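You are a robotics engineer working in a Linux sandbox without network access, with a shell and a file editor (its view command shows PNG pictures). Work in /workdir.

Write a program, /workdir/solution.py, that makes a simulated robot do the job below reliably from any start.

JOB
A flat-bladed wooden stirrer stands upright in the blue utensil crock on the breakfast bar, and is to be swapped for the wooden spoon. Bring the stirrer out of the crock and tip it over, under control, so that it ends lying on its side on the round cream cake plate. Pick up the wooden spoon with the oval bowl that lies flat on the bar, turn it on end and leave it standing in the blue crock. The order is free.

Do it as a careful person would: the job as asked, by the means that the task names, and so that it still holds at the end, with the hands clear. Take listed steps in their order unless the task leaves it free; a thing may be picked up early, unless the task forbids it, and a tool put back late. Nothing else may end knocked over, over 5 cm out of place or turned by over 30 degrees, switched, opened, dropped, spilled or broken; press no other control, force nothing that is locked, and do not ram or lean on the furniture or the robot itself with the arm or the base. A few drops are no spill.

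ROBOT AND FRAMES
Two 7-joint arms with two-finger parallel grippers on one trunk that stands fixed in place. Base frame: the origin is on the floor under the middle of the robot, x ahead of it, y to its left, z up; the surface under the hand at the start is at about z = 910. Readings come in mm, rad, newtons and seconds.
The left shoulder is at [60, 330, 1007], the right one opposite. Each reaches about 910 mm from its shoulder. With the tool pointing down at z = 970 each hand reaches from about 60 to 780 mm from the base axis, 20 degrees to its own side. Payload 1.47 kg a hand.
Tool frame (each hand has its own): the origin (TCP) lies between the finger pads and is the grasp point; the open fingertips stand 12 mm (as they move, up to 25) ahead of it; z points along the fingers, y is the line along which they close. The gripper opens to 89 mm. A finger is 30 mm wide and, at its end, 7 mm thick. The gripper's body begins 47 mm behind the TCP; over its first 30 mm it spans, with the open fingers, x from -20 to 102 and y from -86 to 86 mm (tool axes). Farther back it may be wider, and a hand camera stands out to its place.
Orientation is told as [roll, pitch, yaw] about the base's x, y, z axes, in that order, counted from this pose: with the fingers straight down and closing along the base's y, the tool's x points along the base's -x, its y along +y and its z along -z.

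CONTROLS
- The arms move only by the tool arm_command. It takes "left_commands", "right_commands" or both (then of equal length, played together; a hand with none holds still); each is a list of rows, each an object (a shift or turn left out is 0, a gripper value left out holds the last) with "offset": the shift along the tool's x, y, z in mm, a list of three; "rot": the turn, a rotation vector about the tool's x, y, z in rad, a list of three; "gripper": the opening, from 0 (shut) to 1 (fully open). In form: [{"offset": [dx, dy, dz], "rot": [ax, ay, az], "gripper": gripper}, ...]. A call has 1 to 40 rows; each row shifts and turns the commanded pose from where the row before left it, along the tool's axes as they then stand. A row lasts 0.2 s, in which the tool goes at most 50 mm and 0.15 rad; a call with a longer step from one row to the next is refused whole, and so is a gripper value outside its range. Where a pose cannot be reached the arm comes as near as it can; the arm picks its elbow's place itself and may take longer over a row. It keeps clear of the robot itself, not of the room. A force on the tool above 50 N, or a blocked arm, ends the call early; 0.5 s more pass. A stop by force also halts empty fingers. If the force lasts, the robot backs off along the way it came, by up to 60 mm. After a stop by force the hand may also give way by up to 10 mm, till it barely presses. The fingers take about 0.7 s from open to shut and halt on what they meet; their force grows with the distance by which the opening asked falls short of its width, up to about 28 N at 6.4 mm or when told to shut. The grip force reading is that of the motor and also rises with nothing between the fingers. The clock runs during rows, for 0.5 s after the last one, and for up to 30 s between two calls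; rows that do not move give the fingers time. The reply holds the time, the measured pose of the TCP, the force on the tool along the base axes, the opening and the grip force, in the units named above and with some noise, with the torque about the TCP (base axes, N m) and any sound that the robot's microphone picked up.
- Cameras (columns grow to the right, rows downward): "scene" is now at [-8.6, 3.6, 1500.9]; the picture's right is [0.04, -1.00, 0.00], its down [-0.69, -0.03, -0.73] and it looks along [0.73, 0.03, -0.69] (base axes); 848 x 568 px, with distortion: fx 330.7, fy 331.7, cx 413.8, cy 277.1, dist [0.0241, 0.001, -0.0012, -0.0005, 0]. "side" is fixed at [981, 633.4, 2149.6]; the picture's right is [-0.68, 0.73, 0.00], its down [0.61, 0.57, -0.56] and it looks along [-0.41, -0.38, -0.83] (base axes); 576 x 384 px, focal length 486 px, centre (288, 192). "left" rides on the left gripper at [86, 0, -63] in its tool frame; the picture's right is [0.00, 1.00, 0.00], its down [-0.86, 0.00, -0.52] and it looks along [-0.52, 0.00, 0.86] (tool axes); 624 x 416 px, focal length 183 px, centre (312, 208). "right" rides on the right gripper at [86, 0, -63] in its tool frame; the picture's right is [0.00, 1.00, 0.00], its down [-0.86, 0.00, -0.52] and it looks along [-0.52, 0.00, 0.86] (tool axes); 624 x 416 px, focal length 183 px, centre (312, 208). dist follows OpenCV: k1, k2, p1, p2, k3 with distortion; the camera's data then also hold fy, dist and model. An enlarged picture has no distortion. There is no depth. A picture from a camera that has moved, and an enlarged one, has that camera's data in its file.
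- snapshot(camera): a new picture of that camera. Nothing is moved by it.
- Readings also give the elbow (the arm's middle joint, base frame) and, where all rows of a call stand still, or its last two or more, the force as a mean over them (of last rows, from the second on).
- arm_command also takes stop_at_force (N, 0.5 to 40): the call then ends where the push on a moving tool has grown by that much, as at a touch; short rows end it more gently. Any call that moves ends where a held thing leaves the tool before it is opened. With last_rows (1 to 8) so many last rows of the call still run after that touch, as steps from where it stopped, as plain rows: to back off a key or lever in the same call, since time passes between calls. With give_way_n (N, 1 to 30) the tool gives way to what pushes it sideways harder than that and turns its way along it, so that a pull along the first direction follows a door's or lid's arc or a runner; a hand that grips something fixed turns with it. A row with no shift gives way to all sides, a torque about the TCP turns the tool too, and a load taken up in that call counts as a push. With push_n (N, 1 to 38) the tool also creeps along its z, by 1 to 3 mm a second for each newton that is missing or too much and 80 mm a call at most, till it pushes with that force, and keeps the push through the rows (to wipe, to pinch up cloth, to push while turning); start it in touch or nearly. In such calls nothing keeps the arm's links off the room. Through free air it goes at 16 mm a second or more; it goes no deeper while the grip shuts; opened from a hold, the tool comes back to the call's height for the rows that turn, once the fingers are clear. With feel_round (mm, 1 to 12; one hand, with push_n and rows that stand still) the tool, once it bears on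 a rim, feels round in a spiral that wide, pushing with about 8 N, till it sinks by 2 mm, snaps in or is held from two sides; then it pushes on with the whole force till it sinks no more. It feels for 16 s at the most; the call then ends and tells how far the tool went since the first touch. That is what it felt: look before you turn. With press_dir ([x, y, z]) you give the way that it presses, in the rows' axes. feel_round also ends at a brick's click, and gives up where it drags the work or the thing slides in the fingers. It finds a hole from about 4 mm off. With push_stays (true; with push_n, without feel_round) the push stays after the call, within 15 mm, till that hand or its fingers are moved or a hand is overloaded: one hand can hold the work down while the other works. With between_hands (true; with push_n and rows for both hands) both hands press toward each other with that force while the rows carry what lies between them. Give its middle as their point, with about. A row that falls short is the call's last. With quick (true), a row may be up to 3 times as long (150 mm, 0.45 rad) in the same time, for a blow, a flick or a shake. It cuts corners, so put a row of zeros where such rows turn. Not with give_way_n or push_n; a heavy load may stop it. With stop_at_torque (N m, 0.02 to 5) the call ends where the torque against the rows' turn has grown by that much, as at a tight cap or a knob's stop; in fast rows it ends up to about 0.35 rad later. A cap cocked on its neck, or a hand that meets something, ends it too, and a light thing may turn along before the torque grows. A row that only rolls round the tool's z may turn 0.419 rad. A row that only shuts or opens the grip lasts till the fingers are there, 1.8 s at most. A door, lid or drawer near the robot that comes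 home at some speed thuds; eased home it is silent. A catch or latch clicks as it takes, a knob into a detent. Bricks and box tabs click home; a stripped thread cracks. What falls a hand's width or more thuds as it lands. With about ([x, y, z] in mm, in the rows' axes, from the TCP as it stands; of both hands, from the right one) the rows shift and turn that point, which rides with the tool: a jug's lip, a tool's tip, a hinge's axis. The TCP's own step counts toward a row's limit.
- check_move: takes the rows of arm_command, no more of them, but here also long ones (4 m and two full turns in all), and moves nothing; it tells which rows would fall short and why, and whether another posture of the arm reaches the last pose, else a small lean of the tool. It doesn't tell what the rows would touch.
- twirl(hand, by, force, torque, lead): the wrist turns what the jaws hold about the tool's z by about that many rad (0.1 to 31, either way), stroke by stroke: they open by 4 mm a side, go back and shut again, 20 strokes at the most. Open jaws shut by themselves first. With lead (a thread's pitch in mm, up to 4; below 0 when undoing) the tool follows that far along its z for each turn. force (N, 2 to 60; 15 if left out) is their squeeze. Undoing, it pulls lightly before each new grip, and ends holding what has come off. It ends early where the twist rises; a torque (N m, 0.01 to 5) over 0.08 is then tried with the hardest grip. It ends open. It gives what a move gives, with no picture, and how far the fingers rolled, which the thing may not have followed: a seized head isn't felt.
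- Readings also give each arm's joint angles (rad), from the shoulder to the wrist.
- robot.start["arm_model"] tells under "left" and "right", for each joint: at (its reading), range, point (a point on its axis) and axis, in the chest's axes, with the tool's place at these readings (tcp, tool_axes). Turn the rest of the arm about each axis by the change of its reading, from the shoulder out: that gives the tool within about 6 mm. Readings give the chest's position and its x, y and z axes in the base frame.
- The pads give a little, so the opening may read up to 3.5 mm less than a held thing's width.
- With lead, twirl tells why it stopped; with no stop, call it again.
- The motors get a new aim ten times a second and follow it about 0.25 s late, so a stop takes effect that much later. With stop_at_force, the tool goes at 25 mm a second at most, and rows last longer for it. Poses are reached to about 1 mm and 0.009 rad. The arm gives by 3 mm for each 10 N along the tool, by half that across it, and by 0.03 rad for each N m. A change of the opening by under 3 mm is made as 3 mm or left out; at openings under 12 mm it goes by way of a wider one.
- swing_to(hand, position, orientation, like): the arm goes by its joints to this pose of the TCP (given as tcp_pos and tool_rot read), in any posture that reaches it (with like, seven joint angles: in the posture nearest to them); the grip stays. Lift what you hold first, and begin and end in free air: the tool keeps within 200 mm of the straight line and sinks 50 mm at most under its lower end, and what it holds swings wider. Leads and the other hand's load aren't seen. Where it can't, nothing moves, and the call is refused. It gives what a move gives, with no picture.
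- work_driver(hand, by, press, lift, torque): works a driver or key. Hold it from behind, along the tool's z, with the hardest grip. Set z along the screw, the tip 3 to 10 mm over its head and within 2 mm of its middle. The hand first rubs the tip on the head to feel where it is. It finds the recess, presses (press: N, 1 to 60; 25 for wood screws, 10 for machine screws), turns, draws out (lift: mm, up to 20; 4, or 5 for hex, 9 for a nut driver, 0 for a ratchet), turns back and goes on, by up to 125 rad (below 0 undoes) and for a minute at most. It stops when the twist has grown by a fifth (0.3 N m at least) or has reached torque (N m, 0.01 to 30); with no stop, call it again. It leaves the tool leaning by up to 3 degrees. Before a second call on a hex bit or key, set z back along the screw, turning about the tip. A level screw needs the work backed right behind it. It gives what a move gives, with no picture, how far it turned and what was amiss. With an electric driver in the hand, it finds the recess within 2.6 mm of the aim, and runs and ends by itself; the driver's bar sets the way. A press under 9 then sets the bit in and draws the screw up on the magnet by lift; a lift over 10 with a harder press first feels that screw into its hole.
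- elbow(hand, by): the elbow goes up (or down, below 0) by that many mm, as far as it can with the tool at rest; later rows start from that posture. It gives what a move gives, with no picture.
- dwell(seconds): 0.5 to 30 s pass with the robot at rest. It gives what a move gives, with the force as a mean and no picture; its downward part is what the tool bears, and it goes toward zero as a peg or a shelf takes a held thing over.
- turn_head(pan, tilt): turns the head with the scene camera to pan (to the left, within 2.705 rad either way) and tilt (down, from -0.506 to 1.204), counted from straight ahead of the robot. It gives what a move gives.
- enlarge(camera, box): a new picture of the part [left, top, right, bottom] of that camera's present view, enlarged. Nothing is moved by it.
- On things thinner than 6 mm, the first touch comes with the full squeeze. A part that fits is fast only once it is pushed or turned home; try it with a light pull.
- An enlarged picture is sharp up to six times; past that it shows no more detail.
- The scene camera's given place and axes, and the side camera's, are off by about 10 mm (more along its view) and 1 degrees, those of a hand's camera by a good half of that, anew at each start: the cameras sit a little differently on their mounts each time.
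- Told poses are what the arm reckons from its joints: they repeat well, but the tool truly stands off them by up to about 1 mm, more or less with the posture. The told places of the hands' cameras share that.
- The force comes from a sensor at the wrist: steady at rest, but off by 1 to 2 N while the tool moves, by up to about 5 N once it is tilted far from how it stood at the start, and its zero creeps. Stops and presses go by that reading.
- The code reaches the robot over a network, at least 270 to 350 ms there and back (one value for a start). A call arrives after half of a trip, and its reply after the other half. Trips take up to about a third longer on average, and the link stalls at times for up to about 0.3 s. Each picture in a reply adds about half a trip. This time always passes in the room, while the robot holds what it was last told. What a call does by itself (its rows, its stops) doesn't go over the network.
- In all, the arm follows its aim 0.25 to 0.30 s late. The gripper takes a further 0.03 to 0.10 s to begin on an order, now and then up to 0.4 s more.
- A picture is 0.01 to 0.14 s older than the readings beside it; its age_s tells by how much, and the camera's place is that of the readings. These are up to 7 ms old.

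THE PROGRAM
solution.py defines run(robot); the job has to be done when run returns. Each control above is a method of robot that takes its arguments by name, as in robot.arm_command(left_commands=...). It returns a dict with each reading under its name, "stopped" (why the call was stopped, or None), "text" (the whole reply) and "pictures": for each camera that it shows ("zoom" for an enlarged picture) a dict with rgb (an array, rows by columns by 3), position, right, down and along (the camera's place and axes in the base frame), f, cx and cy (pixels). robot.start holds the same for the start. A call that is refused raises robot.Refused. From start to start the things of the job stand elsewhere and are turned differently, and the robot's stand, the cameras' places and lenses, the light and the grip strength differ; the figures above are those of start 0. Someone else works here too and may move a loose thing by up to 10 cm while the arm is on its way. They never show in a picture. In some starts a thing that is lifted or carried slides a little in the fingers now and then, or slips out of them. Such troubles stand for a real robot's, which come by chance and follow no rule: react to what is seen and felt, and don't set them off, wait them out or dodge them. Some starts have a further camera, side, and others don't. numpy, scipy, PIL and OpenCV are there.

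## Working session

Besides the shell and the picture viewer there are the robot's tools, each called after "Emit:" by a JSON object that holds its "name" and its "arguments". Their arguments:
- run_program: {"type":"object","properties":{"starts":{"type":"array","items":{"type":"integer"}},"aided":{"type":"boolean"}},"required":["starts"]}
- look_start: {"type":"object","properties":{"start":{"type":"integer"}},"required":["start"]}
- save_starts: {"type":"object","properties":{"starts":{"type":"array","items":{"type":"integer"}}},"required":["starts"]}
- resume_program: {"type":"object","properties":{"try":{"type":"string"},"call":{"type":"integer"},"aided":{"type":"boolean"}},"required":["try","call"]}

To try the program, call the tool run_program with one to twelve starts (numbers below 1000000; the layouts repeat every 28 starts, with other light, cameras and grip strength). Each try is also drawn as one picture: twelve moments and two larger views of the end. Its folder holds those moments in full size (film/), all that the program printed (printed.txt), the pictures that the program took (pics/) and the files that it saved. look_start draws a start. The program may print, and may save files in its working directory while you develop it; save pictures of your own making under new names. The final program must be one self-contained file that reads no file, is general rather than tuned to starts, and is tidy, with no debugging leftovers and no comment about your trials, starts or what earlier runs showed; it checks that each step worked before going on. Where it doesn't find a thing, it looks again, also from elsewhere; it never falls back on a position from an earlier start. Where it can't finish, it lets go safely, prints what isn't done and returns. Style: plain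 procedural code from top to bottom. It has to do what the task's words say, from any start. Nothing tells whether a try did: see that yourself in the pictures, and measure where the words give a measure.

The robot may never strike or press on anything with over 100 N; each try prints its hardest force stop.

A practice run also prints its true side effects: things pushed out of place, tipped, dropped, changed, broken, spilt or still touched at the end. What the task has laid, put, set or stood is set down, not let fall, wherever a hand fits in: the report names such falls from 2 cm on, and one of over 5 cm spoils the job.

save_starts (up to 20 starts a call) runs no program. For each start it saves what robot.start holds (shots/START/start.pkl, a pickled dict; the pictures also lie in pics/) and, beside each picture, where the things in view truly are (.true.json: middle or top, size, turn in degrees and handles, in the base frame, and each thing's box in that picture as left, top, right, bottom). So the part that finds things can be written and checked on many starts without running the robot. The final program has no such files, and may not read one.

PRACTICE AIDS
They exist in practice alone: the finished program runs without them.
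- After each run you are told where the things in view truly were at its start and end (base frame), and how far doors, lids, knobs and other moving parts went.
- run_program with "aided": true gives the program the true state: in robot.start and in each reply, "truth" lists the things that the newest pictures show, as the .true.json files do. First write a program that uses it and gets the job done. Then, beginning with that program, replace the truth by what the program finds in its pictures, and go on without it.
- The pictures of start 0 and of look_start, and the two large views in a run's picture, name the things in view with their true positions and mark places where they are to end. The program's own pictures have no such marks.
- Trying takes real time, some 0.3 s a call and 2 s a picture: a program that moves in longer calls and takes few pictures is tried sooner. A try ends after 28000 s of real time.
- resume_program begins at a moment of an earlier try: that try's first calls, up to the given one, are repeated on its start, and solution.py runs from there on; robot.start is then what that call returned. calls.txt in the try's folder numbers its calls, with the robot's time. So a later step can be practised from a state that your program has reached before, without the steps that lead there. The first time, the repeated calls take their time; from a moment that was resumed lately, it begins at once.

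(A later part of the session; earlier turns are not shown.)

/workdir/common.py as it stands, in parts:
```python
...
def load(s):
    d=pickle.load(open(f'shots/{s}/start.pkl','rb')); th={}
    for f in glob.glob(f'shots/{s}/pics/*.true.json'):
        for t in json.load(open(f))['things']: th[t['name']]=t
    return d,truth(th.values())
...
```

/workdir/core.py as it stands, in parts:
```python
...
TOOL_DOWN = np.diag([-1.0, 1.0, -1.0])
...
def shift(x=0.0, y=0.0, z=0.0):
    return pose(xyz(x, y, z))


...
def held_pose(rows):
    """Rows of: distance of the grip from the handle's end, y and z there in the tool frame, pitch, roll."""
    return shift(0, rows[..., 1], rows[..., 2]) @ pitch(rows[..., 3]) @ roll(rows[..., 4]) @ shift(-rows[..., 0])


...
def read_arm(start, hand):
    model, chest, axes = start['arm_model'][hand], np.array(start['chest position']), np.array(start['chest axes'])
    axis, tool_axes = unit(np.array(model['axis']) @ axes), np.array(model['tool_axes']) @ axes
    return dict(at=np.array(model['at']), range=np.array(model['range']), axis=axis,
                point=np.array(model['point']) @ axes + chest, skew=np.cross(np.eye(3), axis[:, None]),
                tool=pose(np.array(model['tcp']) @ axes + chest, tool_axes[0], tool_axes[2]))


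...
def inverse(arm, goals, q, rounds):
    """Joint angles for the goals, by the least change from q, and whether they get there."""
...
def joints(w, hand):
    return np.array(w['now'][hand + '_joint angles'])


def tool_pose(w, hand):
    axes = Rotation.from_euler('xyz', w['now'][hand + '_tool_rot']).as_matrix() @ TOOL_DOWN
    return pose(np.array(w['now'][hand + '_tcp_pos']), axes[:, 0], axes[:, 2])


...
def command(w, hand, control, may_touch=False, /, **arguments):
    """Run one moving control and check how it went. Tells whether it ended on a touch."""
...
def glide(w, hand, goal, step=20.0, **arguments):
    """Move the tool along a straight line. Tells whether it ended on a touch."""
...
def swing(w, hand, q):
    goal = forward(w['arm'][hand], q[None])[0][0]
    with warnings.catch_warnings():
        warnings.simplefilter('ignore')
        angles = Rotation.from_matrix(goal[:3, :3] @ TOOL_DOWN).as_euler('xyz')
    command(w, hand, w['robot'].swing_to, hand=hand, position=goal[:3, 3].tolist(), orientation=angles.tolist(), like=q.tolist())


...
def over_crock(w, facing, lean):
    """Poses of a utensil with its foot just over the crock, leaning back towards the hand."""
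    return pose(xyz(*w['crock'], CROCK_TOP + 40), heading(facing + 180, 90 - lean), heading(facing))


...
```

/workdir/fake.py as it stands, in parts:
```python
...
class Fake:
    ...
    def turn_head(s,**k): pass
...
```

```bash
cd /workdir && sed -i "s|print('.\\\\n' \* 1500)|print('-' * 3000)|" src/z_debug.py && tail -3 src/z_debug.py && for s in 1 3 4 6 7 8 10 11; do echo "== $s"; grep -E 'Setback|NOTE|Done|Not done' runs/011_start$s/printed.txt | cut -c1-200; done
```

```text
    finally:
        _pk.dump((_LOG, _PICS), open('log.pkl', 'wb'))
        print('-' * 3000)
== 1
   NOTE 48 stopped in row 14 (right hand): the force on the tool changed by as much as was asked; the commanded pose now lies on the row's line, as far along as the tool got []
   NOTE 71 stopped in row 13 (left hand): the force on the tool changed by as much as was asked; the commanded pose now lies on the row's line, as far along as the tool got []
   NOTE 89 stopped in row 19 (left hand): the force on the tool changed by as much as was asked; the commanded pose now lies on the row's line, as far along as the tool got []
Done: the stirrer lies on the plate and the spoon stands in the crock.
== 3
   NOTE 47 stopped in row 16 (right hand): the force on the tool changed by as much as was asked; the commanded pose now lies on the row's line, as far along as the tool got []
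   NOTE 75 stopped in row 15 (left hand): the force on the tool changed by as much as was asked; the commanded pose now lies on the row's line, as far along as the tool got []
   NOTE 93 stopped in row 17 (left hand): the force on the tool changed by as much as was asked; the commanded pose now lies on the row's line, as far along as the tool got []
Done: the stirrer lies on the plate and the spoon stands in the crock.
== 4
   NOTE 46 stopped in row 16 (right hand): the force on the tool changed by as much as was asked; the commanded pose now lies on the row's line, as far along as the tool got []
   NOTE 70 stopped in row 16 (left hand): the force on the tool changed by as much as was asked; the commanded pose now lies on the row's line, as far along as the tool got []
   NOTE 88 stopped in row 18 (left hand): the force on the tool changed by as much as was asked; the commanded pose now lies on the row's line, as far along as the tool got []
Done: the stirrer lies on the plate and the spoon stands in the crock.
== 6
   NOTE 43 stopped in row 16 (right hand): the force on the tool changed by as much as was asked; the commanded pose now lies on the row's line, as far along as the tool got []
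   NOTE 67 stopped in row 15 (left hand): the force on the tool changed by as much as was asked; the commanded pose now lies on the row's line, as far along as the tool got []
   NOTE 85 stopped in row 17 (left hand): the force on the tool changed by as much as was asked; the commanded pose now lies on the row's line, as far along as the tool got []
Done: the stirrer lies on the plate and the spoon stands in the crock.
== 7
   NOTE 42 stopped in row 13 (right hand): the force on the tool changed by as much as was asked; the commanded pose now lies on the row's line, as far along as the tool got []
   NOTE 64 stopped in row 15 (left hand): the force on the tool changed by as much as was asked; the commanded pose now lies on the row's line, as far along as the tool got []
   NOTE 82 stopped in row 18 (left hand): the force on the tool changed by as much as was asked; the commanded pose now lies on the row's line, as far along as the tool got []
Done: the stirrer lies on the plate and the spoon stands in the crock.
== 8
   NOTE 43 stopped in row 16 (right hand): the force on the tool changed by as much as was asked; the commanded pose now lies on the row's line, as far along as the tool got []
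   NOTE 67 stopped in row 15 (left hand): the force on the tool changed by as much as was asked; the commanded pose now lies on the row's line, as far along as the tool got []
   NOTE 86 stopped in row 16 (left hand): the force on the tool changed by as much as was asked; the commanded pose now lies on the row's line, as far along as the tool got []
Done: the stirrer lies on the plate and the spoon stands in the crock.
== 10
Setback: the right arm refused a move: it found no way there; nothing moved
Setback: the right arm refused a move: it found no way there; nothing moved
Setback: the right arm refused a move: it found no way there; nothing moved
Setback: the right arm refused a move: it found no way there; nothing moved
Setback: the right arm refused a move: it found no way there; nothing moved
Setback: the right arm refused a move: it found no way there; nothing moved
Setback: the right arm refused a move: it found no way there; nothing moved
Setback: the right arm refused a move: it found no way there; nothing moved
   NOTE 55 stopped in row 14 (right hand): the force on the tool changed by as much as was asked; the commanded pose now lies on the row's line, as far along as the tool got []
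   NOTE 79 stopped in row 15 (left hand): the force on the tool changed by as much as was asked; the commanded pose now lies on the row's line, as far along as the tool got []
Setback: the left arm refused a move: it found no way there; nothing moved
Setback: the left arm refused a move: it found no way there; nothing moved
Setback: the left arm refused a move: it found no way there; nothing moved
Setback: the left arm refused a move: it found no way there; nothing moved
Setback: the left arm refused a move: it found no way there; nothing moved
Setback: the left arm refused a move: it found no way there; nothing moved
Setback: the left arm refused a move: it found no way there; nothing moved
   NOTE 102 stopped in row 9 (left hand): the force on the tool changed by as much as was asked; the commanded pose now lies on the row's line, as far along as the tool got []
Not done: the spoon was not seen to stand in the crock.
== 11
   NOTE 42 stopped in row 14 (right hand): the force on the tool changed by as much as was asked; the commanded pose now lies on the row's line, as far along as the tool got []
   NOTE 72 stopped in row 14 (left hand): the force on the tool changed by as much as was asked; the commanded pose now lies on the row's line, as far along as the tool got []
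   NOTE 90 stopped in row 17 (left hand): the force on the tool changed by as much as was asked; the commanded pose now lies on the row's line, as far along as the tool got []
   NOTE 136 stopped in row 16 (left hand): the force on the tool changed by as much as was asked; the commanded pose now lies on the row's line, as far along as the tool got []
Done: the stirrer lies on the plate and the spoon stands in the crock.
```

```bash
cd /workdir && grep -v '^\.$' runs/011_start10/printed.txt | cut -c1-210 | awk '/take_lying/{f=1} f' | head -120
```

```text
>> take_lying ('left', 'spoon', array([556.64, 388.93, 916.  ,  -8.62,   0.  ])) {} 141.2
   route 3 0.0
   travel left 12 price 0.0 [-0.09  0.22 -0.01  1.52  0.    1.41 -0.25] tcp [ 599.  382. 1055.] z [-0. -0. -1.] 2.7 t 158.5
   fit wood utensil_outline [31] [557.8 395.3 922.4 -13.2   1.4] 0.68 0.2
   fit wood utensil_outline [31] [557.9 395.3 922.3 -13.2   1.3] 0.68 0.2
   glide left [597.  386.  982.9] goal [598.3 385.8 982.4] False [-0.4, -0.2, -0.2] 43.7 t 163.3
   fit wood utensil_outline [32] [557.8 395.1 918.3 -13.1   2.1] 0.64 0.2
   fit wood utensil_outline [32] [557.8 395.2 920.7 -13.    0.8] 0.68 0.1
   glide left [601.3 386.  950.6] goal [599.3 385.6 950.3] False [-0.3, 0.0, 0.6] 43.7 t 167.3
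   NOTE 79 stopped in row 15 (left hand): the force on the tool changed by as much as was asked; the commanded pose now lies on the row's line, as far along as the tool got []
   glide left [599.9 384.8 933.9] goal [599.6 385.5 926.3] True [-1.0, -0.3, 1.1] 43.7 t 171.2
   glide left [600.  384.9 936.1] goal [599.9 384.8 936.1] False [-0.5, -0.2, 0.3] 43.7 t 172.3
   fit wood utensil_outline [33] [192.5  -0.1  15.3  -1.    4.6] 0.71 0.1
   gripped [192.51  -0.12  15.31  -0.97   4.61]
      TRUE 84 wooden spoon [557.0, 395.0, 993.0] -13.0 1 [983.0, 1002.0]
   glide left [ 599.1  385.  1010.3] goal [ 599.4  385.5 1010.3] False [-0.6, 0.2, -0.6] 10.8 t 178.0
>> stand_in_crock ('left',) {} 178.0
   fit wood utensil_outline [34] [192.1   0.2  15.3  -0.5   7.1] 0.63 0.1
   route 3 1.3
      TRUE 86 wooden spoon [607.0, 221.0, 1178.0] -35.0 41 [1077.0, 1279.0]
      TRUE 87 wooden spoon [659.0, 139.0, 1263.0] -45.0 69 [1119.0, 1406.0]
Setback: the left arm refused a move: it found no way there; nothing moved
>> stand_in_crock ('left',) {} 187.2
   fit wood utensil_outline [35] [192.9   0.9  15.3   0.5   8.2] 0.77 0.1
   route 1 0.0
Setback: the left arm refused a move: it found no way there; nothing moved
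>> stand_in_crock ('left',) {} 187.2
   fit wood utensil_outline [36] [192.8   0.9  15.3   0.6   8. ] 0.79 0.2
   route 1 0.0
Setback: the left arm refused a move: it found no way there; nothing moved
>> stand_in_crock ('left',) {} 187.2
   fit wood utensil_outline [37] [193.    1.2  15.3   0.8   9.3] 0.78 0.1
   route 1 0.0
Setback: the left arm refused a move: it found no way there; nothing moved
>> stand_in_crock ('left',) {} 187.2
   fit wood utensil_outline [38] [192.9   0.9  15.3   0.6   7.8] 0.78 0.1
   route 1 0.0
Setback: the left arm refused a move: it found no way there; nothing moved
>> stand_in_crock ('left',) {} 187.2
   fit wood utensil_outline [39] [192.8   0.9  15.3   0.6   7.5] 0.77 0.2
   route 1 0.0
Setback: the left arm refused a move: it found no way there; nothing moved
>> stand_in_crock ('left',) {} 187.2
   fit wood utensil_outline [40] [192.8   0.9  15.3   0.6   7.5] 0.78 0.2
   route 1 0.0
Setback: the left arm refused a move: it found no way there; nothing moved
>> lay_down ('left',) {'on_plate': False} 187.2
   fit wood utensil_outline [41] [192.8   0.9  15.3   0.6   7.5] 0.77 0.2
   route 3 1.4
      TRUE 95 wooden spoon [635.0, 214.0, 1172.0] -51.0 47 [1057.0, 1287.0]
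      TRUE 96 wooden spoon [605.0, 285.0, 1102.0] -52.0 25 [1032.0, 1171.0]
      TRUE 97 wooden spoon [551.0, 351.0, 1035.0] -50.0 10 [1018.0, 1052.0]
   travel left 633 price 1.75 [-0.04  0.25  0.04  1.47  0.06  1.54 -0.88] tcp [ 582.  318. 1052.] z [-0.11 -0.07 -0.99] 4.0 t 225.6
   fit wood utensil_outline [42] [193.1   0.4  15.3  -0.7   4.2] 0.69 0.2
      TRUE 99 wooden spoon [551.0, 350.0, 950.0] -50.0 6 [936.0, 964.0]
   glide left [580.5 317.4 966.9] goal [580.4 317.2 966.7] False [-0.3, -0.3, -0.3] 10.8 t 231.4
   fit wood utensil_outline [43] [192.5   0.7  15.3  -0.5   4.8] 0.69 0.1
      TRUE 101 wooden spoon [551.0, 351.0, 926.0] -50.0 7 [912.0, 939.0]
   glide left [580.2 318.1 943.1] goal [580.4 317.9 943.7] False [-0.8, 0.1, -0.4] 10.8 t 233.9
      TRUE 102 wooden spoon [551.0, 351.0, 919.0] -50.0 7 [906.0, 933.0]
   NOTE 102 stopped in row 9 (left hand): the force on the tool changed by as much as was asked; the commanded pose now lies on the row's line, as far along as the tool got []
   glide left [580.3 318.2 936.2] goal [580.4 317.9 919.7] True [-0.7, 0.3, 0.7] 10.8 t 236.5
   glide left [ 585.2  322.8 1020.8] goal [ 585.7  322.5 1020.9] False [-0.4, -0.4, -0.3] 38.4 t 244.3
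   route 2 0.0
   travel left 0 price 0.0 [-0.13 -0.63 -0.24  1.9   0.47  1.47 -0.8 ] tcp [ 400.  370. 1285.] z [ 0.5  -0.42 -0.76] 0.2 t 248.5
   route 4 0.0
   travel right 0 price 0.0 [ 0.1  -0.72 -0.16  1.99  0.36  1.33 -0.54] tcp [ 400. -290. 1285.] z [ 0.5   0.42 -0.76] 0.2 t 256.6
Not done: the spoon was not seen to stand in the crock.
```

```bash
cd /workdir && ls runs/011_start10; grep -n -i swing runs/011_start10/calls.txt | cut -c1-330 | sed -n 1,60p
```

```text
calls.txt
film
film.png
log.pkl
pics
printed.txt
solution.py
3:3 5.3 s swing_to
4:4 7.1 s swing_to
5:5 8.9 s swing_to
7:7 12.2 s swing_to
8:8 13.7 s swing_to
9:9 15.2 s swing_to
10:10 17.0 s swing_to
18:18 29.4 s swing_to
19:19 30.9 s swing_to
20:20 32.5 s swing_to
21:21 34.1 s swing_to
22:22 37.2 s swing_to
23:23 38.9 s swing_to
45:45 103.9 s swing_to
46:46 105.5 s swing_to
47:47 107.5 s swing_to
48:48 110.0 s swing_to
61:61 133.1 s swing_to
62:62 138.1 s swing_to
64:64 141.2 s swing_to
72:72 154.6 s swing_to
73:73 156.2 s swing_to
74:74 158.5 s swing_to
86:86 185.6 s swing_to
87:87 187.2 s swing_to
95:95 221.7 s swing_to
96:96 223.9 s swing_to
97:97 225.6 s swing_to
108:108 246.9 s swing_to
109:109 248.5 s swing_to
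110:110 250.7 s swing_to
111:111 252.7 s swing_to
112:112 254.6 s swing_to
113:113 256.6 s swing_to
```

```bash
cd /workdir && grep -v '^\.$' runs/011_start10/printed.txt | cut -c1-210 | awk '/take_lying/{exit} {print}' | grep -v 'fit' | head -80
```

```text
      TRUE 1 wooden spatula [711.0, 38.0, 1068.0] -68.0 91 [917.0, 1219.0]
      TRUE 1 cake plate [515.0, -345.0, 919.0] 180.0 0 [910.0, 929.0]
      TRUE 1 wooden spoon [557.0, 394.0, 918.0] -12.0 0 [910.0, 926.0]
   glide left [ 360.   152.  1284.8] goal [ 360.9  151.8 1285. ] False [-0.2, 0.0, 0.2] 88.8 t 1.5
   glide right [ 297.8 -116.6 1284.6] goal [ 297.9 -116.5 1285. ] False [0.2, 0.2, 0.1] 88.8 t 2.6
>> look_round (0,) {} 2.6
   route 3 0.9
   travel left 0 price 0.0 [-0.06 -0.64 -0.27  1.9   0.43  1.46 -0.76] tcp [ 400.  370. 1285.] z [ 0.5  -0.42 -0.76] 1.0 t 8.9
   route 4 0.8
      TRUE 10 honey pot [697.0, -264.0, 975.0] 180.0 0 [915.0, 1035.0]
   travel right 0 price 0.0 [-0.72 -0.72  0.2   1.94  0.8   1.61 -0.89] tcp [ 400. -290. 1285.] z [ 0.5   0.42 -0.76] 0.9 t 17.0
   lying {'spoon': array([558.5 , 390.19, 916.  ,  -8.68,   0.  ])}
>> take_standing ('right',) {} 17.0
   route 6 1.0
      TRUE 18 pepper grinder [775.0, -241.0, 979.0] 180.0 0 [915.0, 1044.0]
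      TRUE 18 oil cruet [766.0, -178.0, 985.0] 180.0 0 [915.0, 1054.0]
      TRUE 18 oil pourer [823.0, -350.0, 980.0] 136.0 0 [915.0, 1045.0]
      TRUE 19 utensil crock [698.0, 84.0, 990.0] 66.0 0 [910.0, 1070.0]
      TRUE 19 salt grinder [856.0, -222.0, 979.0] 180.0 0 [915.0, 1044.0]
      TRUE 19 cruet tray [800.0, -265.0, 923.0] 180.0 0 [910.0, 937.0]
      TRUE 19 vinegar cruet [889.0, -281.0, 985.0] 180.0 0 [915.0, 1054.0]
   travel right 66 price 0.04 [-0.7   1.23  1.7   2.37  0.2  -1.11 -1.28] tcp [ 588.  -47. 1110.] z [0.84 0.54 0.05] 2.9 t 38.9
   glide right [ 659.9   -0.6 1115.7] goal [ 659.7   -0.6 1115.8] False [0.9, 0.7, 0.3] 60.0 t 45.9
   glide right [ 702.3   26.1 1116.2] goal [ 702.2   26.7 1116.4] False [1.0, 0.8, 0.3] 60.0 t 51.3
   gripped [196.67  -0.28  11.44  -0.16  -6.36]
      TRUE 35 wooden spatula [699.0, 85.0, 1260.0] 19.0 89 [1112.0, 1409.0]
   glide right [ 687.8   79.5 1310.1] goal [ 686.8   78.7 1310.3] False [0.9, 0.4, 0.2] 10.8 t 59.6
>> lay_down ('right',) {'on_plate': True} 59.6
   route 3 1.6
Setback: the right arm refused a move: it found no way there; nothing moved
>> lay_down ('right',) {'on_plate': True} 59.6
   route 4 1.5
Setback: the right arm refused a move: it found no way there; nothing moved
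>> lay_down ('right',) {'on_plate': True} 59.6
   route 4 1.2
Setback: the right arm refused a move: it found no way there; nothing moved
>> lay_down ('right',) {'on_plate': True} 59.6
   route 4 1.2
Setback: the right arm refused a move: it found no way there; nothing moved
>> lay_down ('right',) {'on_plate': True} 59.6
   route 3 1.3
Setback: the right arm refused a move: it found no way there; nothing moved
>> lay_down ('right',) {'on_plate': True} 59.6
   route 3 1.2
Setback: the right arm refused a move: it found no way there; nothing moved
>> lay_down ('right',) {'on_plate': True} 59.6
   route 4 1.2
Setback: the right arm refused a move: it found no way there; nothing moved
>> lay_down ('right',) {'on_plate': True} 59.6
   route 3 1.3
Setback: the right arm refused a move: it found no way there; nothing moved
>> lay_down ('right',) {'on_plate': True} 59.6
   route 4 1.2
      TRUE 45 wooden spatula [713.0, 82.0, 1298.0] 143.0 92 [1147.0, 1449.0]
      TRUE 46 wooden spatula [713.0, 50.0, 1278.0] 130.0 81 [1134.0, 1421.0]
      TRUE 47 wooden spatula [631.0, -111.0, 1230.0] 106.0 42 [1155.0, 1306.0]
      TRUE 48 wooden spatula [518.0, -351.0, 1055.0] 70.0 8 [1043.0, 1068.0]
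      TRUE 48 frother jug [903.0, -535.0, 1034.0] 160.0 0 [954.0, 1114.0]
   travel right 21 price 0.0 [-0.09  0.07  0.13  1.65  0.02  1.51 -1.18] tcp [ 536. -305. 1067.] z [-0.1   0.03 -0.99] 3.6 t 110.0
      TRUE 51 wooden spatula [517.0, -343.0, 971.0] 70.0 9 [955.0, 986.0]
      TRUE 51 milk frother base [906.0, -526.0, 932.0] 160.0 0 [910.0, 954.0]
   glide right [ 535.7 -296.3  981.9] goal [ 535.3 -295.4  981.7] False [-0.1, 0.3, -0.5] 10.8 t 116.5
      TRUE 54 wooden spatula [516.0, -343.0, 947.0] 70.0 6 [934.0, 959.0]
   glide right [ 533.8 -296.2  958.7] goal [ 534.5 -296.2  958.8] False [0.0, 0.1, -0.7] 10.8 t 119.7
      TRUE 55 wooden spatula [516.0, -343.0, 933.0] 70.0 9 [920.0, 945.0]
   NOTE 55 stopped in row 14 (right hand): the force on the tool changed by as much as was asked; the commanded pose now lies on the row's line, as far along as the tool got []
   glide right [ 534.3 -296.2  945. ] goal [ 534.5 -296.2  934.8] True [-0.6, 0.6, 0.6] 10.8 t 123.4
   glide right [ 539.8 -296.4 1029.5] goal [ 540.5 -296.5 1029.7] False [-0.2, 0.2, -0.1] 38.4 t 131.3
>> look_round (8,) {} 131.3
   route 2 0.0
   travel right 0 price 0.0 [-0.86 -0.45  0.44  1.52 -2.44 -1.49  2.64] tcp [ 370. -240. 1285.] z [ 0.6   0.27 -0.76] 0.2 t 138.1
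   route 1 0.0
   travel left 0 price 0.0 [-0.13 -0.86 -0.06  2.07  0.35  1.33 -0.39] tcp [ 370.  320. 1285.] z [ 0.6  -0.27 -0.76] 0.1 t 141.2
   lying {'stirrer': array([ 514.81, -337.3 ,  933.  ,   74.09,    0.  ]), 'spoon': array([556.64, 388.93, 916.  ,  -8.62,   0.  ])}
```

```bash
cd /workdir && for s in 1 3 4 6 7 8 10 11; do echo "== $s"; grep -v '^\.$' runs/011_start$s/printed.txt | grep -E 'TRUE.*(spatula|spoon)|>>|travel' | awk '/>> lay_down/{print prev; c=3} c>0{print; c--} {prev=$0}' | cut -c1-150 | head -4; grep -v '^\.$' runs/011_start$s/printed.txt | grep -E 'TRUE.*(spoon)|>>|travel' | awk '/>> stand_in/{f=1} f&&/travel/{print p2; print p1; print; exit} {p2=p1; p1=$0}' | cut -c1-170; done
```

```text
== 1
      TRUE 35 wooden spatula [544.0, 85.0, 1260.0] 43.0 93 [1111.0, 1409.0]
>> lay_down ('right',) {'on_plate': True} 58.3
      TRUE 37 wooden spatula [576.0, 68.0, 1284.0] 125.0 85 [1135.0, 1434.0]
      TRUE 38 wooden spatula [581.0, 21.0, 1257.0] 100.0 89 [1124.0, 1390.0]
      TRUE 79 wooden spoon [561.0, 118.0, 1259.0] -97.0 66 [1118.0, 1399.0]
      TRUE 80 wooden spoon [551.0, 83.0, 1257.0] 100.0 91 [1107.0, 1406.0]
   travel left 24 price 0.0 [-0.26  0.15  0.21  1.67  1.65  1.75 -1.8 ] tcp [ 554.  108. 1299.] z [-0.1  -0.98  0.15] 4.4 t 143.1
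== 3
      TRUE 36 wooden spatula [506.0, -45.0, 1263.0] -55.0 88 [1114.0, 1411.0]
>> lay_down ('right',) {'on_plate': True} 58.7
      TRUE 38 wooden spatula [486.0, -197.0, 1252.0] -47.0 70 [1110.0, 1393.0]
      TRUE 39 wooden spatula [433.0, -305.0, 1114.0] -77.0 30 [1034.0, 1193.0]
      TRUE 83 wooden spoon [489.0, 53.0, 1255.0] -43.0 65 [1123.0, 1387.0]
      TRUE 84 wooden spoon [507.0, -50.0, 1257.0] 81.0 90 [1108.0, 1407.0]
   travel left 24 price 0.0 [-0.02  0.28  0.31  1.44  1.5   1.64 -1.7 ] tcp [ 513.  -33. 1301.] z [-0.34 -0.94  0.03] 4.2 t 147.4
== 4
      TRUE 35 wooden spatula [555.0, 46.0, 1261.0] -27.0 87 [1112.0, 1410.0]
>> lay_down ('right',) {'on_plate': True} 61.3
      TRUE 37 wooden spatula [532.0, -59.0, 1274.0] -48.0 67 [1133.0, 1415.0]
      TRUE 38 wooden spatula [526.0, -167.0, 1147.0] -64.0 35 [1062.0, 1232.0]
      TRUE 78 wooden spoon [554.0, 82.0, 1262.0] -121.0 71 [1117.0, 1408.0]
      TRUE 79 wooden spoon [556.0, 41.0, 1258.0] 76.0 91 [1108.0, 1407.0]
   travel left 24 price 0.0 [-0.14  0.23  0.21  1.5   1.53  1.67 -1.72] tcp [ 560.   60. 1300.] z [-0.17 -0.99  0.02] 4.8 t 145.2
== 6
      TRUE 32 wooden spatula [541.0, -36.0, 1252.0] 87.0 92 [1103.0, 1400.0]
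>> lay_down ('right',) {'on_plate': True} 55.0
      TRUE 34 wooden spatula [533.0, -98.0, 1258.0] 104.0 111 [1115.0, 1401.0]
      TRUE 35 wooden spatula [523.0, -223.0, 1132.0] 82.0 148 [1046.0, 1217.0]
      TRUE 75 wooden spoon [547.0, -6.0, 1266.0] -56.0 75 [1118.0, 1413.0]
      TRUE 76 wooden spoon [541.0, -42.0, 1258.0] 78.0 91 [1108.0, 1407.0]
   travel left 24 price 0.0 [-0.04  0.35  0.32  1.34  1.48  1.6  -1.68] tcp [ 547.  -24. 1301.] z [-0.3  -0.95  0.03] 4.6 t 140.2
== 7
      TRUE 31 wooden spatula [427.0, 80.0, 1262.0] 70.0 89 [1113.0, 1410.0]
>> lay_down ('right',) {'on_plate': True} 54.3
      TRUE 33 wooden spatula [456.0, 4.0, 1243.0] 131.0 69 [1110.0, 1377.0]
      TRUE 34 wooden spatula [466.0, -179.0, 1148.0] 114.0 36 [1065.0, 1231.0]
      TRUE 72 wooden spoon [445.0, 117.0, 1266.0] -71.0 73 [1119.0, 1413.0]
      TRUE 73 wooden spoon [426.0, 78.0, 1256.0] 75.0 92 [1107.0, 1406.0]
   travel left 24 price 0.0 [ 0.06 -0.15 -0.12  1.95  1.54  1.86 -1.79] tcp [ 432.   97. 1301.] z [-0.24 -0.97  0.06] 5.1 t 134.5
== 8
      TRUE 32 wooden spatula [400.0, 30.0, 1260.0] -110.0 91 [1112.0, 1409.0]
>> lay_down ('right',) {'on_plate': True} 52.1
      TRUE 34 wooden spatula [399.0, -9.0, 1256.0] 104.0 71 [1111.0, 1400.0]
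      TRUE 35 wooden spatula [432.0, -135.0, 1166.0] 86.0 40 [1066.0, 1266.0]
      TRUE 76 wooden spoon [388.0, 60.0, 1256.0] -44.0 84 [1115.0, 1397.0]
      TRUE 77 wooden spoon [399.0, 26.0, 1254.0] 59.0 94 [1105.0, 1404.0]
   travel left 18 price 0.0 [-0.04  0.04  0.13  1.71  1.5   2.02 -1.76] tcp [ 410.   45. 1301.] z [-0.52 -0.86  0.01] 4.9 t 137.2
== 10
      TRUE 35 wooden spatula [699.0, 85.0, 1260.0] 19.0 89 [1112.0, 1409.0]
>> lay_down ('right',) {'on_plate': True} 59.6
>> lay_down ('right',) {'on_plate': True} 59.6
>> lay_down ('right',) {'on_plate': True} 59.6
      TRUE 96 wooden spoon [605.0, 285.0, 1102.0] -52.0 25 [1032.0, 1171.0]
      TRUE 97 wooden spoon [551.0, 351.0, 1035.0] -50.0 10 [1018.0, 1052.0]
   travel left 633 price 1.75 [-0.04  0.25  0.04  1.47  0.06  1.54 -0.88] tcp [ 582.  318. 1052.] z [-0.11 -0.07 -0.99] 4.0 t 225.6
== 11
      TRUE 31 wooden spatula [482.0, 71.0, 1262.0] -150.0 90 [1114.0, 1411.0]
>> lay_down ('right',) {'on_plate': True} 52.9
      TRUE 33 wooden spatula [484.0, -47.0, 1283.0] 100.0 118 [1147.0, 1418.0]
      TRUE 34 wooden spatula [498.0, -123.0, 1157.0] 94.0 159 [1097.0, 1217.0]
      TRUE 80 wooden spoon [539.0, 97.0, 1279.0] 92.0 56 [1155.0, 1403.0]
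      TRUE 81 wooden spoon [485.0, 72.0, 1259.0] -154.0 90 [1109.0, 1408.0]
   travel left 108 price 0.0 [ 0.93 -0.    0.21  1.78 -1.55  1.81  1.77] tcp [ 467.   57. 1301.] z [0.79 0.62 0.03] 4.8 t 150.4
```

View /workdir/runs/011_start10/film.png

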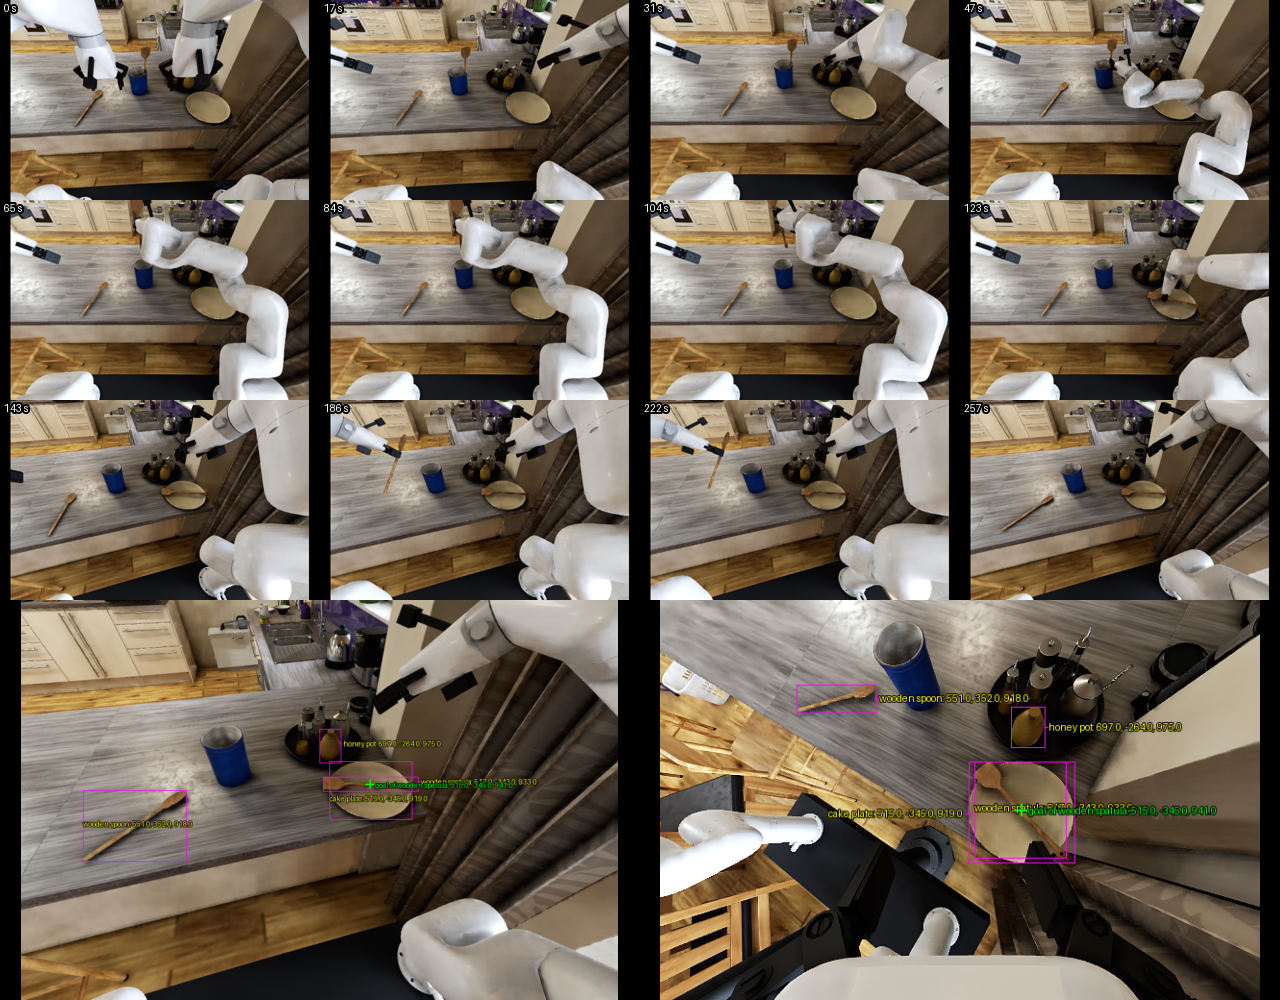

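```bash
cd /workdir && cat > src/exp5.py <<'E'

def run(robot):
    np.set_printoptions(suppress=True, precision=2, linewidth=200)
    import pickle
    s0 = pickle.load(open('/workdir/shots/10/start.pkl', 'rb')) if False else None
    start = robot.start
    print(list(start.keys()))
    ARM = pickle.loads(ARM_BYTES)
    w = dict(robot=robot, now=dict(start), arm=ARM, bias={}, holder='left', kind='spoon', grip=np.array([192.9, 0.9, 15.3, 0.5, 0]))
    hand = 'left'
    q0 = joints(w, hand); print('q0', q0, tool_pose(w, hand))
    def test(name, crock, dz, facing, lean=0):
        w['crock'] = np.array(crock, float)
        goal = shift(z=dz) @ over_crock(w, facing, lean) @ np.linalg.inv(held_pose(w['grip']))
        q, ok = inverse(ARM[hand], goal[None], q0[None], 40)
        try:
            swing(w, hand, q[0]); r = 'OK'
            try: swing(w, hand, q0)
            except Setback as e: r += ' back refused'
        except Setback as e:
            r = str(e)
        print(name, crock, dz, facing, ok, q[0], r)
    test('base', (698, 84), 0, -90)
    test('base', (698, 84), 0, -60)
    test('base', (698, 84), 0, -30)
    test('up', (698, 84), 15, -90)
    test('up', (698, 84), 30, -90)
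    test('up', (698, 84), 60, -90)
    test('side', (698, 184), 0, -90)
    test('side', (698, 184), -30, -90)
    test('side', (698, 120), 0, -90)
    test('near', (598, 84), 0, -90)
    test('near', (650, 84), 0, -90)
    test('far', (780, 84), 0, -60)
    test('far', (780, 84), 60, -60)
E
python - <<'E'
import pickle,sys
sys.path.insert(0,'/workdir')
import core
st=pickle.load(open('/workdir/shots/10/start.pkl','rb'))
arm={h:{k:v.tolist() for k,v in core.read_arm(st,h).items()} for h in ('left','right')}
src=open('/workdir/core.py').read()+open('/workdir/src/exp5.py').read().replace("pickle.loads(ARM_BYTES)","{h:{k:np.array(v) for k,v in a.items()} for h,a in %r.items()}"%arm)
open('/workdir/solution.py','w').write(src)
E
```

```text
(no output)
```

Emit:
{"name": "resume_program", "arguments": {"try": "011_start10", "call": 87, "aided": true}}

```text
start 10: the program ran to its end; ended at 165 s after 16 calls; force stops 0; side effects: pot of utensils wooden spoon1 is still touched; picture: runs/012_start10/film.png
truly, at the start (base frame, mm): wooden spatula middle [711.0, 38.0, 1068.0], turned -68.0 degrees; cake plate middle [515.0, -345.0, 919.0], turned 180.0 degrees; wooden spoon middle [557.0, 394.0, 918.0], turned -12.0 degrees; utensil crock middle [698.0, 84.0, 990.0], turned 66.0 degrees
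truly, at the end (base frame, mm): wooden spatula middle [517.0, -343.0, 933.0], turned 70.0 degrees; cake plate middle [515.0, -345.0, 919.0], turned 180.0 degrees; wooden spoon middle [660.0, 140.0, 1263.0], turned -45.0 degrees; utensil crock middle [698.0, 84.0, 990.0], turned 66.0 degrees; honey pot middle [697.0, -264.0, 975.0], turned 180.0 degrees; pepper grinder middle [775.0, -241.0, 979.0], turned 180.0 degrees; oil cruet middle [766.0, -178.0, 985.0], turned 180.0 degrees; oil pourer middle [823.0, -350.0, 980.0], turned 136.0 degrees
['stopped', 'text', 'time', 'left_tcp_pos', 'left_tool_rot', 'left_force', 'left_wrist_torque', 'left_opening', 'left_grasp_force', 'left_joint angles', 'left_elbow', 'right_tcp_pos', 'right_tool_rot', 'right_force', 'right_wrist_torque', 'right_opening', 'right_grasp_force', 'right_joint angles', 'right_elbow', 'chest position', 'chest axes', 'head pan, tilt', 'stops so far', 'truth', 'pictures', 'arm_model']
q0 [-0.18  0.28  0.2   1.21  1.12  1.31 -1.19] [[   0.28   -0.92    0.29  667.1 ]
 [  -0.27   -0.36   -0.89  142.7 ]
 [   0.92    0.17   -0.35 1309.2 ]
 [   0.      0.      0.      1.  ]]
base (698, 84) 0 -90 [ True] [-0.17  0.7   0.31  0.82  1.36  1.51 -1.5 ] the left arm refused a move: it found no way there; nothing moved
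base (698, 84) 0 -60 [ True] [-0.14  0.16  0.3   1.56  1.63  0.89 -1.74] OK
base (698, 84) 0 -30 [ True] [ 0.05  0.06  0.39  1.59  2.16  0.11 -2.19] the left arm refused a move: it found no way there; nothing moved
up (698, 84) 15 -90 [ True] [-0.15  0.73  0.3   0.73  1.35  1.52 -1.44] the left arm refused a move: it found no way there; nothing moved
up (698, 84) 30 -90 [ True] [-0.12  0.79  0.3   0.6   1.34  1.53 -1.37] the left arm refused a move: it found no way there; nothing moved
up (698, 84) 60 -90 [False] [-0.2   0.89  0.85  0.46  0.83  1.42 -1.22] the left arm refused a move: it found no way there; nothing moved
side (698, 184) 0 -90 [ True] [-0.3   0.8   0.27  0.66  1.39  1.7  -1.44] the left arm refused a move: it found no way there; nothing moved
side (698, 184) -30 -90 [ True] [-0.32  0.73  0.26  0.84  1.39  1.7  -1.55] the left arm refused a move: it found no way there; nothing moved
side (698, 120) 0 -90 [ True] [-0.22  0.72  0.29  0.79  1.37  1.58 -1.49] the left arm refused a move: it found no way there; nothing moved
near (598, 84) 0 -90 [ True] [-0.28  0.22  0.3   1.48  1.5   1.55 -1.7 ] OK
near (650, 84) 0 -90 [ True] [-0.24  0.44  0.32  1.21  1.43  1.52 -1.62] the left arm refused a move: it found no way there; nothing moved
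far (780, 84) 0 -60 [ True] [-0.08  0.49  0.31  1.13  1.44  0.85 -1.6 ] the left arm refused a move: it found no way there; nothing moved
far (780, 84) 60 -60 [ True] [-0.04  0.56  0.28  0.88  1.29  0.87 -1.38] OK
```

```bash
cd /workdir && cat > src/exp5.py <<'E'

def run(robot):
    np.set_printoptions(suppress=True, precision=2, linewidth=200)
    start = robot.start
    ARM = {h: read_arm(start, h) for h in ('left', 'right')}
    w = dict(robot=robot, now=dict(start), arm=ARM, bias={}, holder='left', kind='spoon', grip=np.array([192.9, 0.9, 15.3, 0.5, 0]))
    hand = 'left'
    q0 = joints(w, hand); print('q0', q0, ARM[hand]['range'].T)
    robot.turn_head(pan=0.2, tilt=-0.1)
    def test(name, crock, dz, facing, lean=0, like=True):
        w['crock'] = np.array(crock, float)
        goal = shift(z=dz) @ over_crock(w, facing, lean) @ np.linalg.inv(held_pose(w['grip']))
        q, ok = inverse(ARM[hand], goal[None], q0[None], 40)
        try:
            if like: swing(w, hand, q[0])
            else:
                angles = Rotation.from_matrix(goal[:3, :3] @ TOOL_DOWN).as_euler('xyz')
                command(w, hand, w['robot'].swing_to, hand=hand, position=goal[:3, 3].tolist(), orientation=angles.tolist())
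            r = 'OK ' + str(joints(w, hand))
            try: swing(w, hand, q0)
            except Setback as e: r += ' back refused'
        except Setback as e:
            r = 'refused'
        print(name, crock, dz, facing, ok, q[0], r)
        return goal
    g = test('base', (650, 84), 0, -90)
    test('base', (650, 84), 0, -90)
    test('nolike', (650, 84), 0, -90, like=False)
    for dz in (-20, 20, 40, 60, 100): test('dz', (650, 84), dz, -90)
    for y in (0, 40, 130, 200, 300): test('y', (650, y), 0, -90)
    for x in (610, 620, 630, 640): test('x', (x, 84), 0, -90)
    here = tool_pose(w, hand)
    turn = Rotation.from_matrix(here[:3, :3].T @ g[:3, :3]).as_rotvec()
    print(robot.check_move(left_commands=[dict(offset=((g - here)[:3, 3] @ here[:3, :3]).tolist(), rot=turn.tolist())])['text'])
    glide(w, hand, g); print(joints(w, hand))
    try: swing(w, hand, q0); print('back ok')
    except Setback as e: print('back refused')
E
cat core.py src/exp5.py > solution.py
```

```text
(no output)
```

Emit:
{"name": "resume_program", "arguments": {"try": "011_start10", "call": 87, "aided": true}}

```text
start 10: the program ran to its end; ended at 180 s after 27 calls; force stops 0; side effects: pot of utensils wooden spoon1 is still touched; picture: runs/013_start10/film.png
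truly, at the start (base frame, mm): wooden spatula middle [711.0, 38.0, 1068.0], turned -68.0 degrees; cake plate middle [515.0, -345.0, 919.0], turned 180.0 degrees; wooden spoon middle [557.0, 394.0, 918.0], turned -12.0 degrees; utensil crock middle [698.0, 84.0, 990.0], turned 66.0 degrees
truly, at the end (base frame, mm): wooden spatula middle [517.0, -343.0, 933.0], turned 70.0 degrees; cake plate middle [515.0, -345.0, 919.0], turned 180.0 degrees; wooden spoon middle [660.0, 140.0, 1264.0], turned -45.0 degrees; utensil crock middle [698.0, 84.0, 990.0], turned 66.0 degrees; honey pot middle [697.0, -264.0, 975.0], turned 180.0 degrees; pepper grinder middle [775.0, -241.0, 979.0], turned 180.0 degrees; oil cruet middle [766.0, -178.0, 985.0], turned 180.0 degrees; oil pourer middle [823.0, -350.0, 980.0], turned 136.0 degrees
q0 [-0.18  0.28  0.2   1.21  1.12  1.31 -1.19] [[-3.05 -2.02 -3.05 -0.05 -3.05 -1.66 -3.05]
 [ 3.05  2.06  3.05  3.16  3.05  3.11  3.05]]
base (650, 84) 0 -90 [ True] [-0.24  0.44  0.32  1.2   1.43  1.52 -1.62] refused
base (650, 84) 0 -90 [ True] [-0.24  0.44  0.32  1.2   1.43  1.52 -1.62] refused
nolike (650, 84) 0 -90 [ True] [-0.24  0.44  0.32  1.2   1.43  1.52 -1.62] refused
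dz (650, 84) -20 -90 [ True] [-0.25  0.43  0.31  1.26  1.44  1.52 -1.67] OK [ 0.07  0.42 -0.14  1.26  1.61  1.64 -1.68]
dz (650, 84) 20 -90 [ True] [-0.23  0.45  0.32  1.14  1.43  1.52 -1.57] OK [-0.24  0.45  0.33  1.14  1.42  1.51 -1.57]
dz (650, 84) 40 -90 [ True] [-0.22  0.47  0.31  1.06  1.42  1.52 -1.51] OK [-0.23  0.48  0.33  1.06  1.41  1.52 -1.51]
dz (650, 84) 60 -90 [ True] [-0.21  0.5   0.31  0.97  1.41  1.52 -1.45] OK [-0.22  0.5   0.33  0.97  1.4   1.51 -1.45]
dz (650, 84) 100 -90 [ True] [-0.16  0.61  0.3   0.71  1.37  1.53 -1.3 ] OK [-0.18  0.61  0.35  0.71  1.34  1.51 -1.29]
y (650, 0) 0 -90 [ True] [-0.11  0.46  0.37  1.18  1.41  1.34 -1.61] refused
y (650, 40) 0 -90 [ True] [-0.17  0.44  0.34  1.2   1.42  1.42 -1.62] refused
y (650, 130) 0 -90 [ True] [-0.31  0.45  0.29  1.18  1.44  1.61 -1.62] refused
y (650, 200) 0 -90 [ True] [-0.4   0.51  0.24  1.09  1.44  1.75 -1.59] refused
y (650, 300) 0 -90 [ True] [-0.51  0.71  0.2   0.8   1.46  1.94 -1.49] refused
x (610, 84) 0 -90 [ True] [-0.28  0.27  0.3   1.43  1.48  1.54 -1.68] OK [-0.28  0.27  0.31  1.42  1.48  1.54 -1.69]
x (620, 84) 0 -90 [ True] [-0.27  0.31  0.31  1.37  1.47  1.53 -1.67] refused
x (630, 84) 0 -90 [ True] [-0.26  0.35  0.31  1.32  1.46  1.53 -1.66] refused
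x (640, 84) 0 -90 [ True] [-0.25  0.4   0.31  1.26  1.45  1.52 -1.64] refused
every row is in reach
[-0.25  0.44  0.33  1.21  1.43  1.51 -1.62]
back ok
```

```bash
cd /workdir && ls runs/013_start10/pics | head; cat runs/013_start10/calls.txt | tail -30 | tr '\n' ';'
```

```text
74 158.5 s swing_to;75 158.9 s snapshot;76 163.3 s arm_command;77 163.7 s snapshot;78 167.3 s arm_command;79 171.2 s arm_command;80 172.3 s arm_command;81 173.6 s arm_command;82 175.1 s arm_command;83 175.4 s snapshot;84 178.0 s arm_command;85 178.4 s snapshot;86 185.6 s swing_to;87 149.4 s swing_to;88 151.3 s turn_head;89 154.1 s swing_to;90 156.6 s swing_to;91 158.3 s swing_to;92 159.8 s swing_to;93 161.3 s swing_to;94 162.7 s swing_to;95 164.2 s swing_to;96 165.6 s swing_to;97 167.2 s swing_to;98 169.1 s swing_to;99 172.6 s swing_to;100 174.2 s swing_to;101 175.6 s check_move;102 177.9 s arm_command;103 179.5 s swing_to;ls: cannot access 'runs/013_start10/pics': No such file or directory
```

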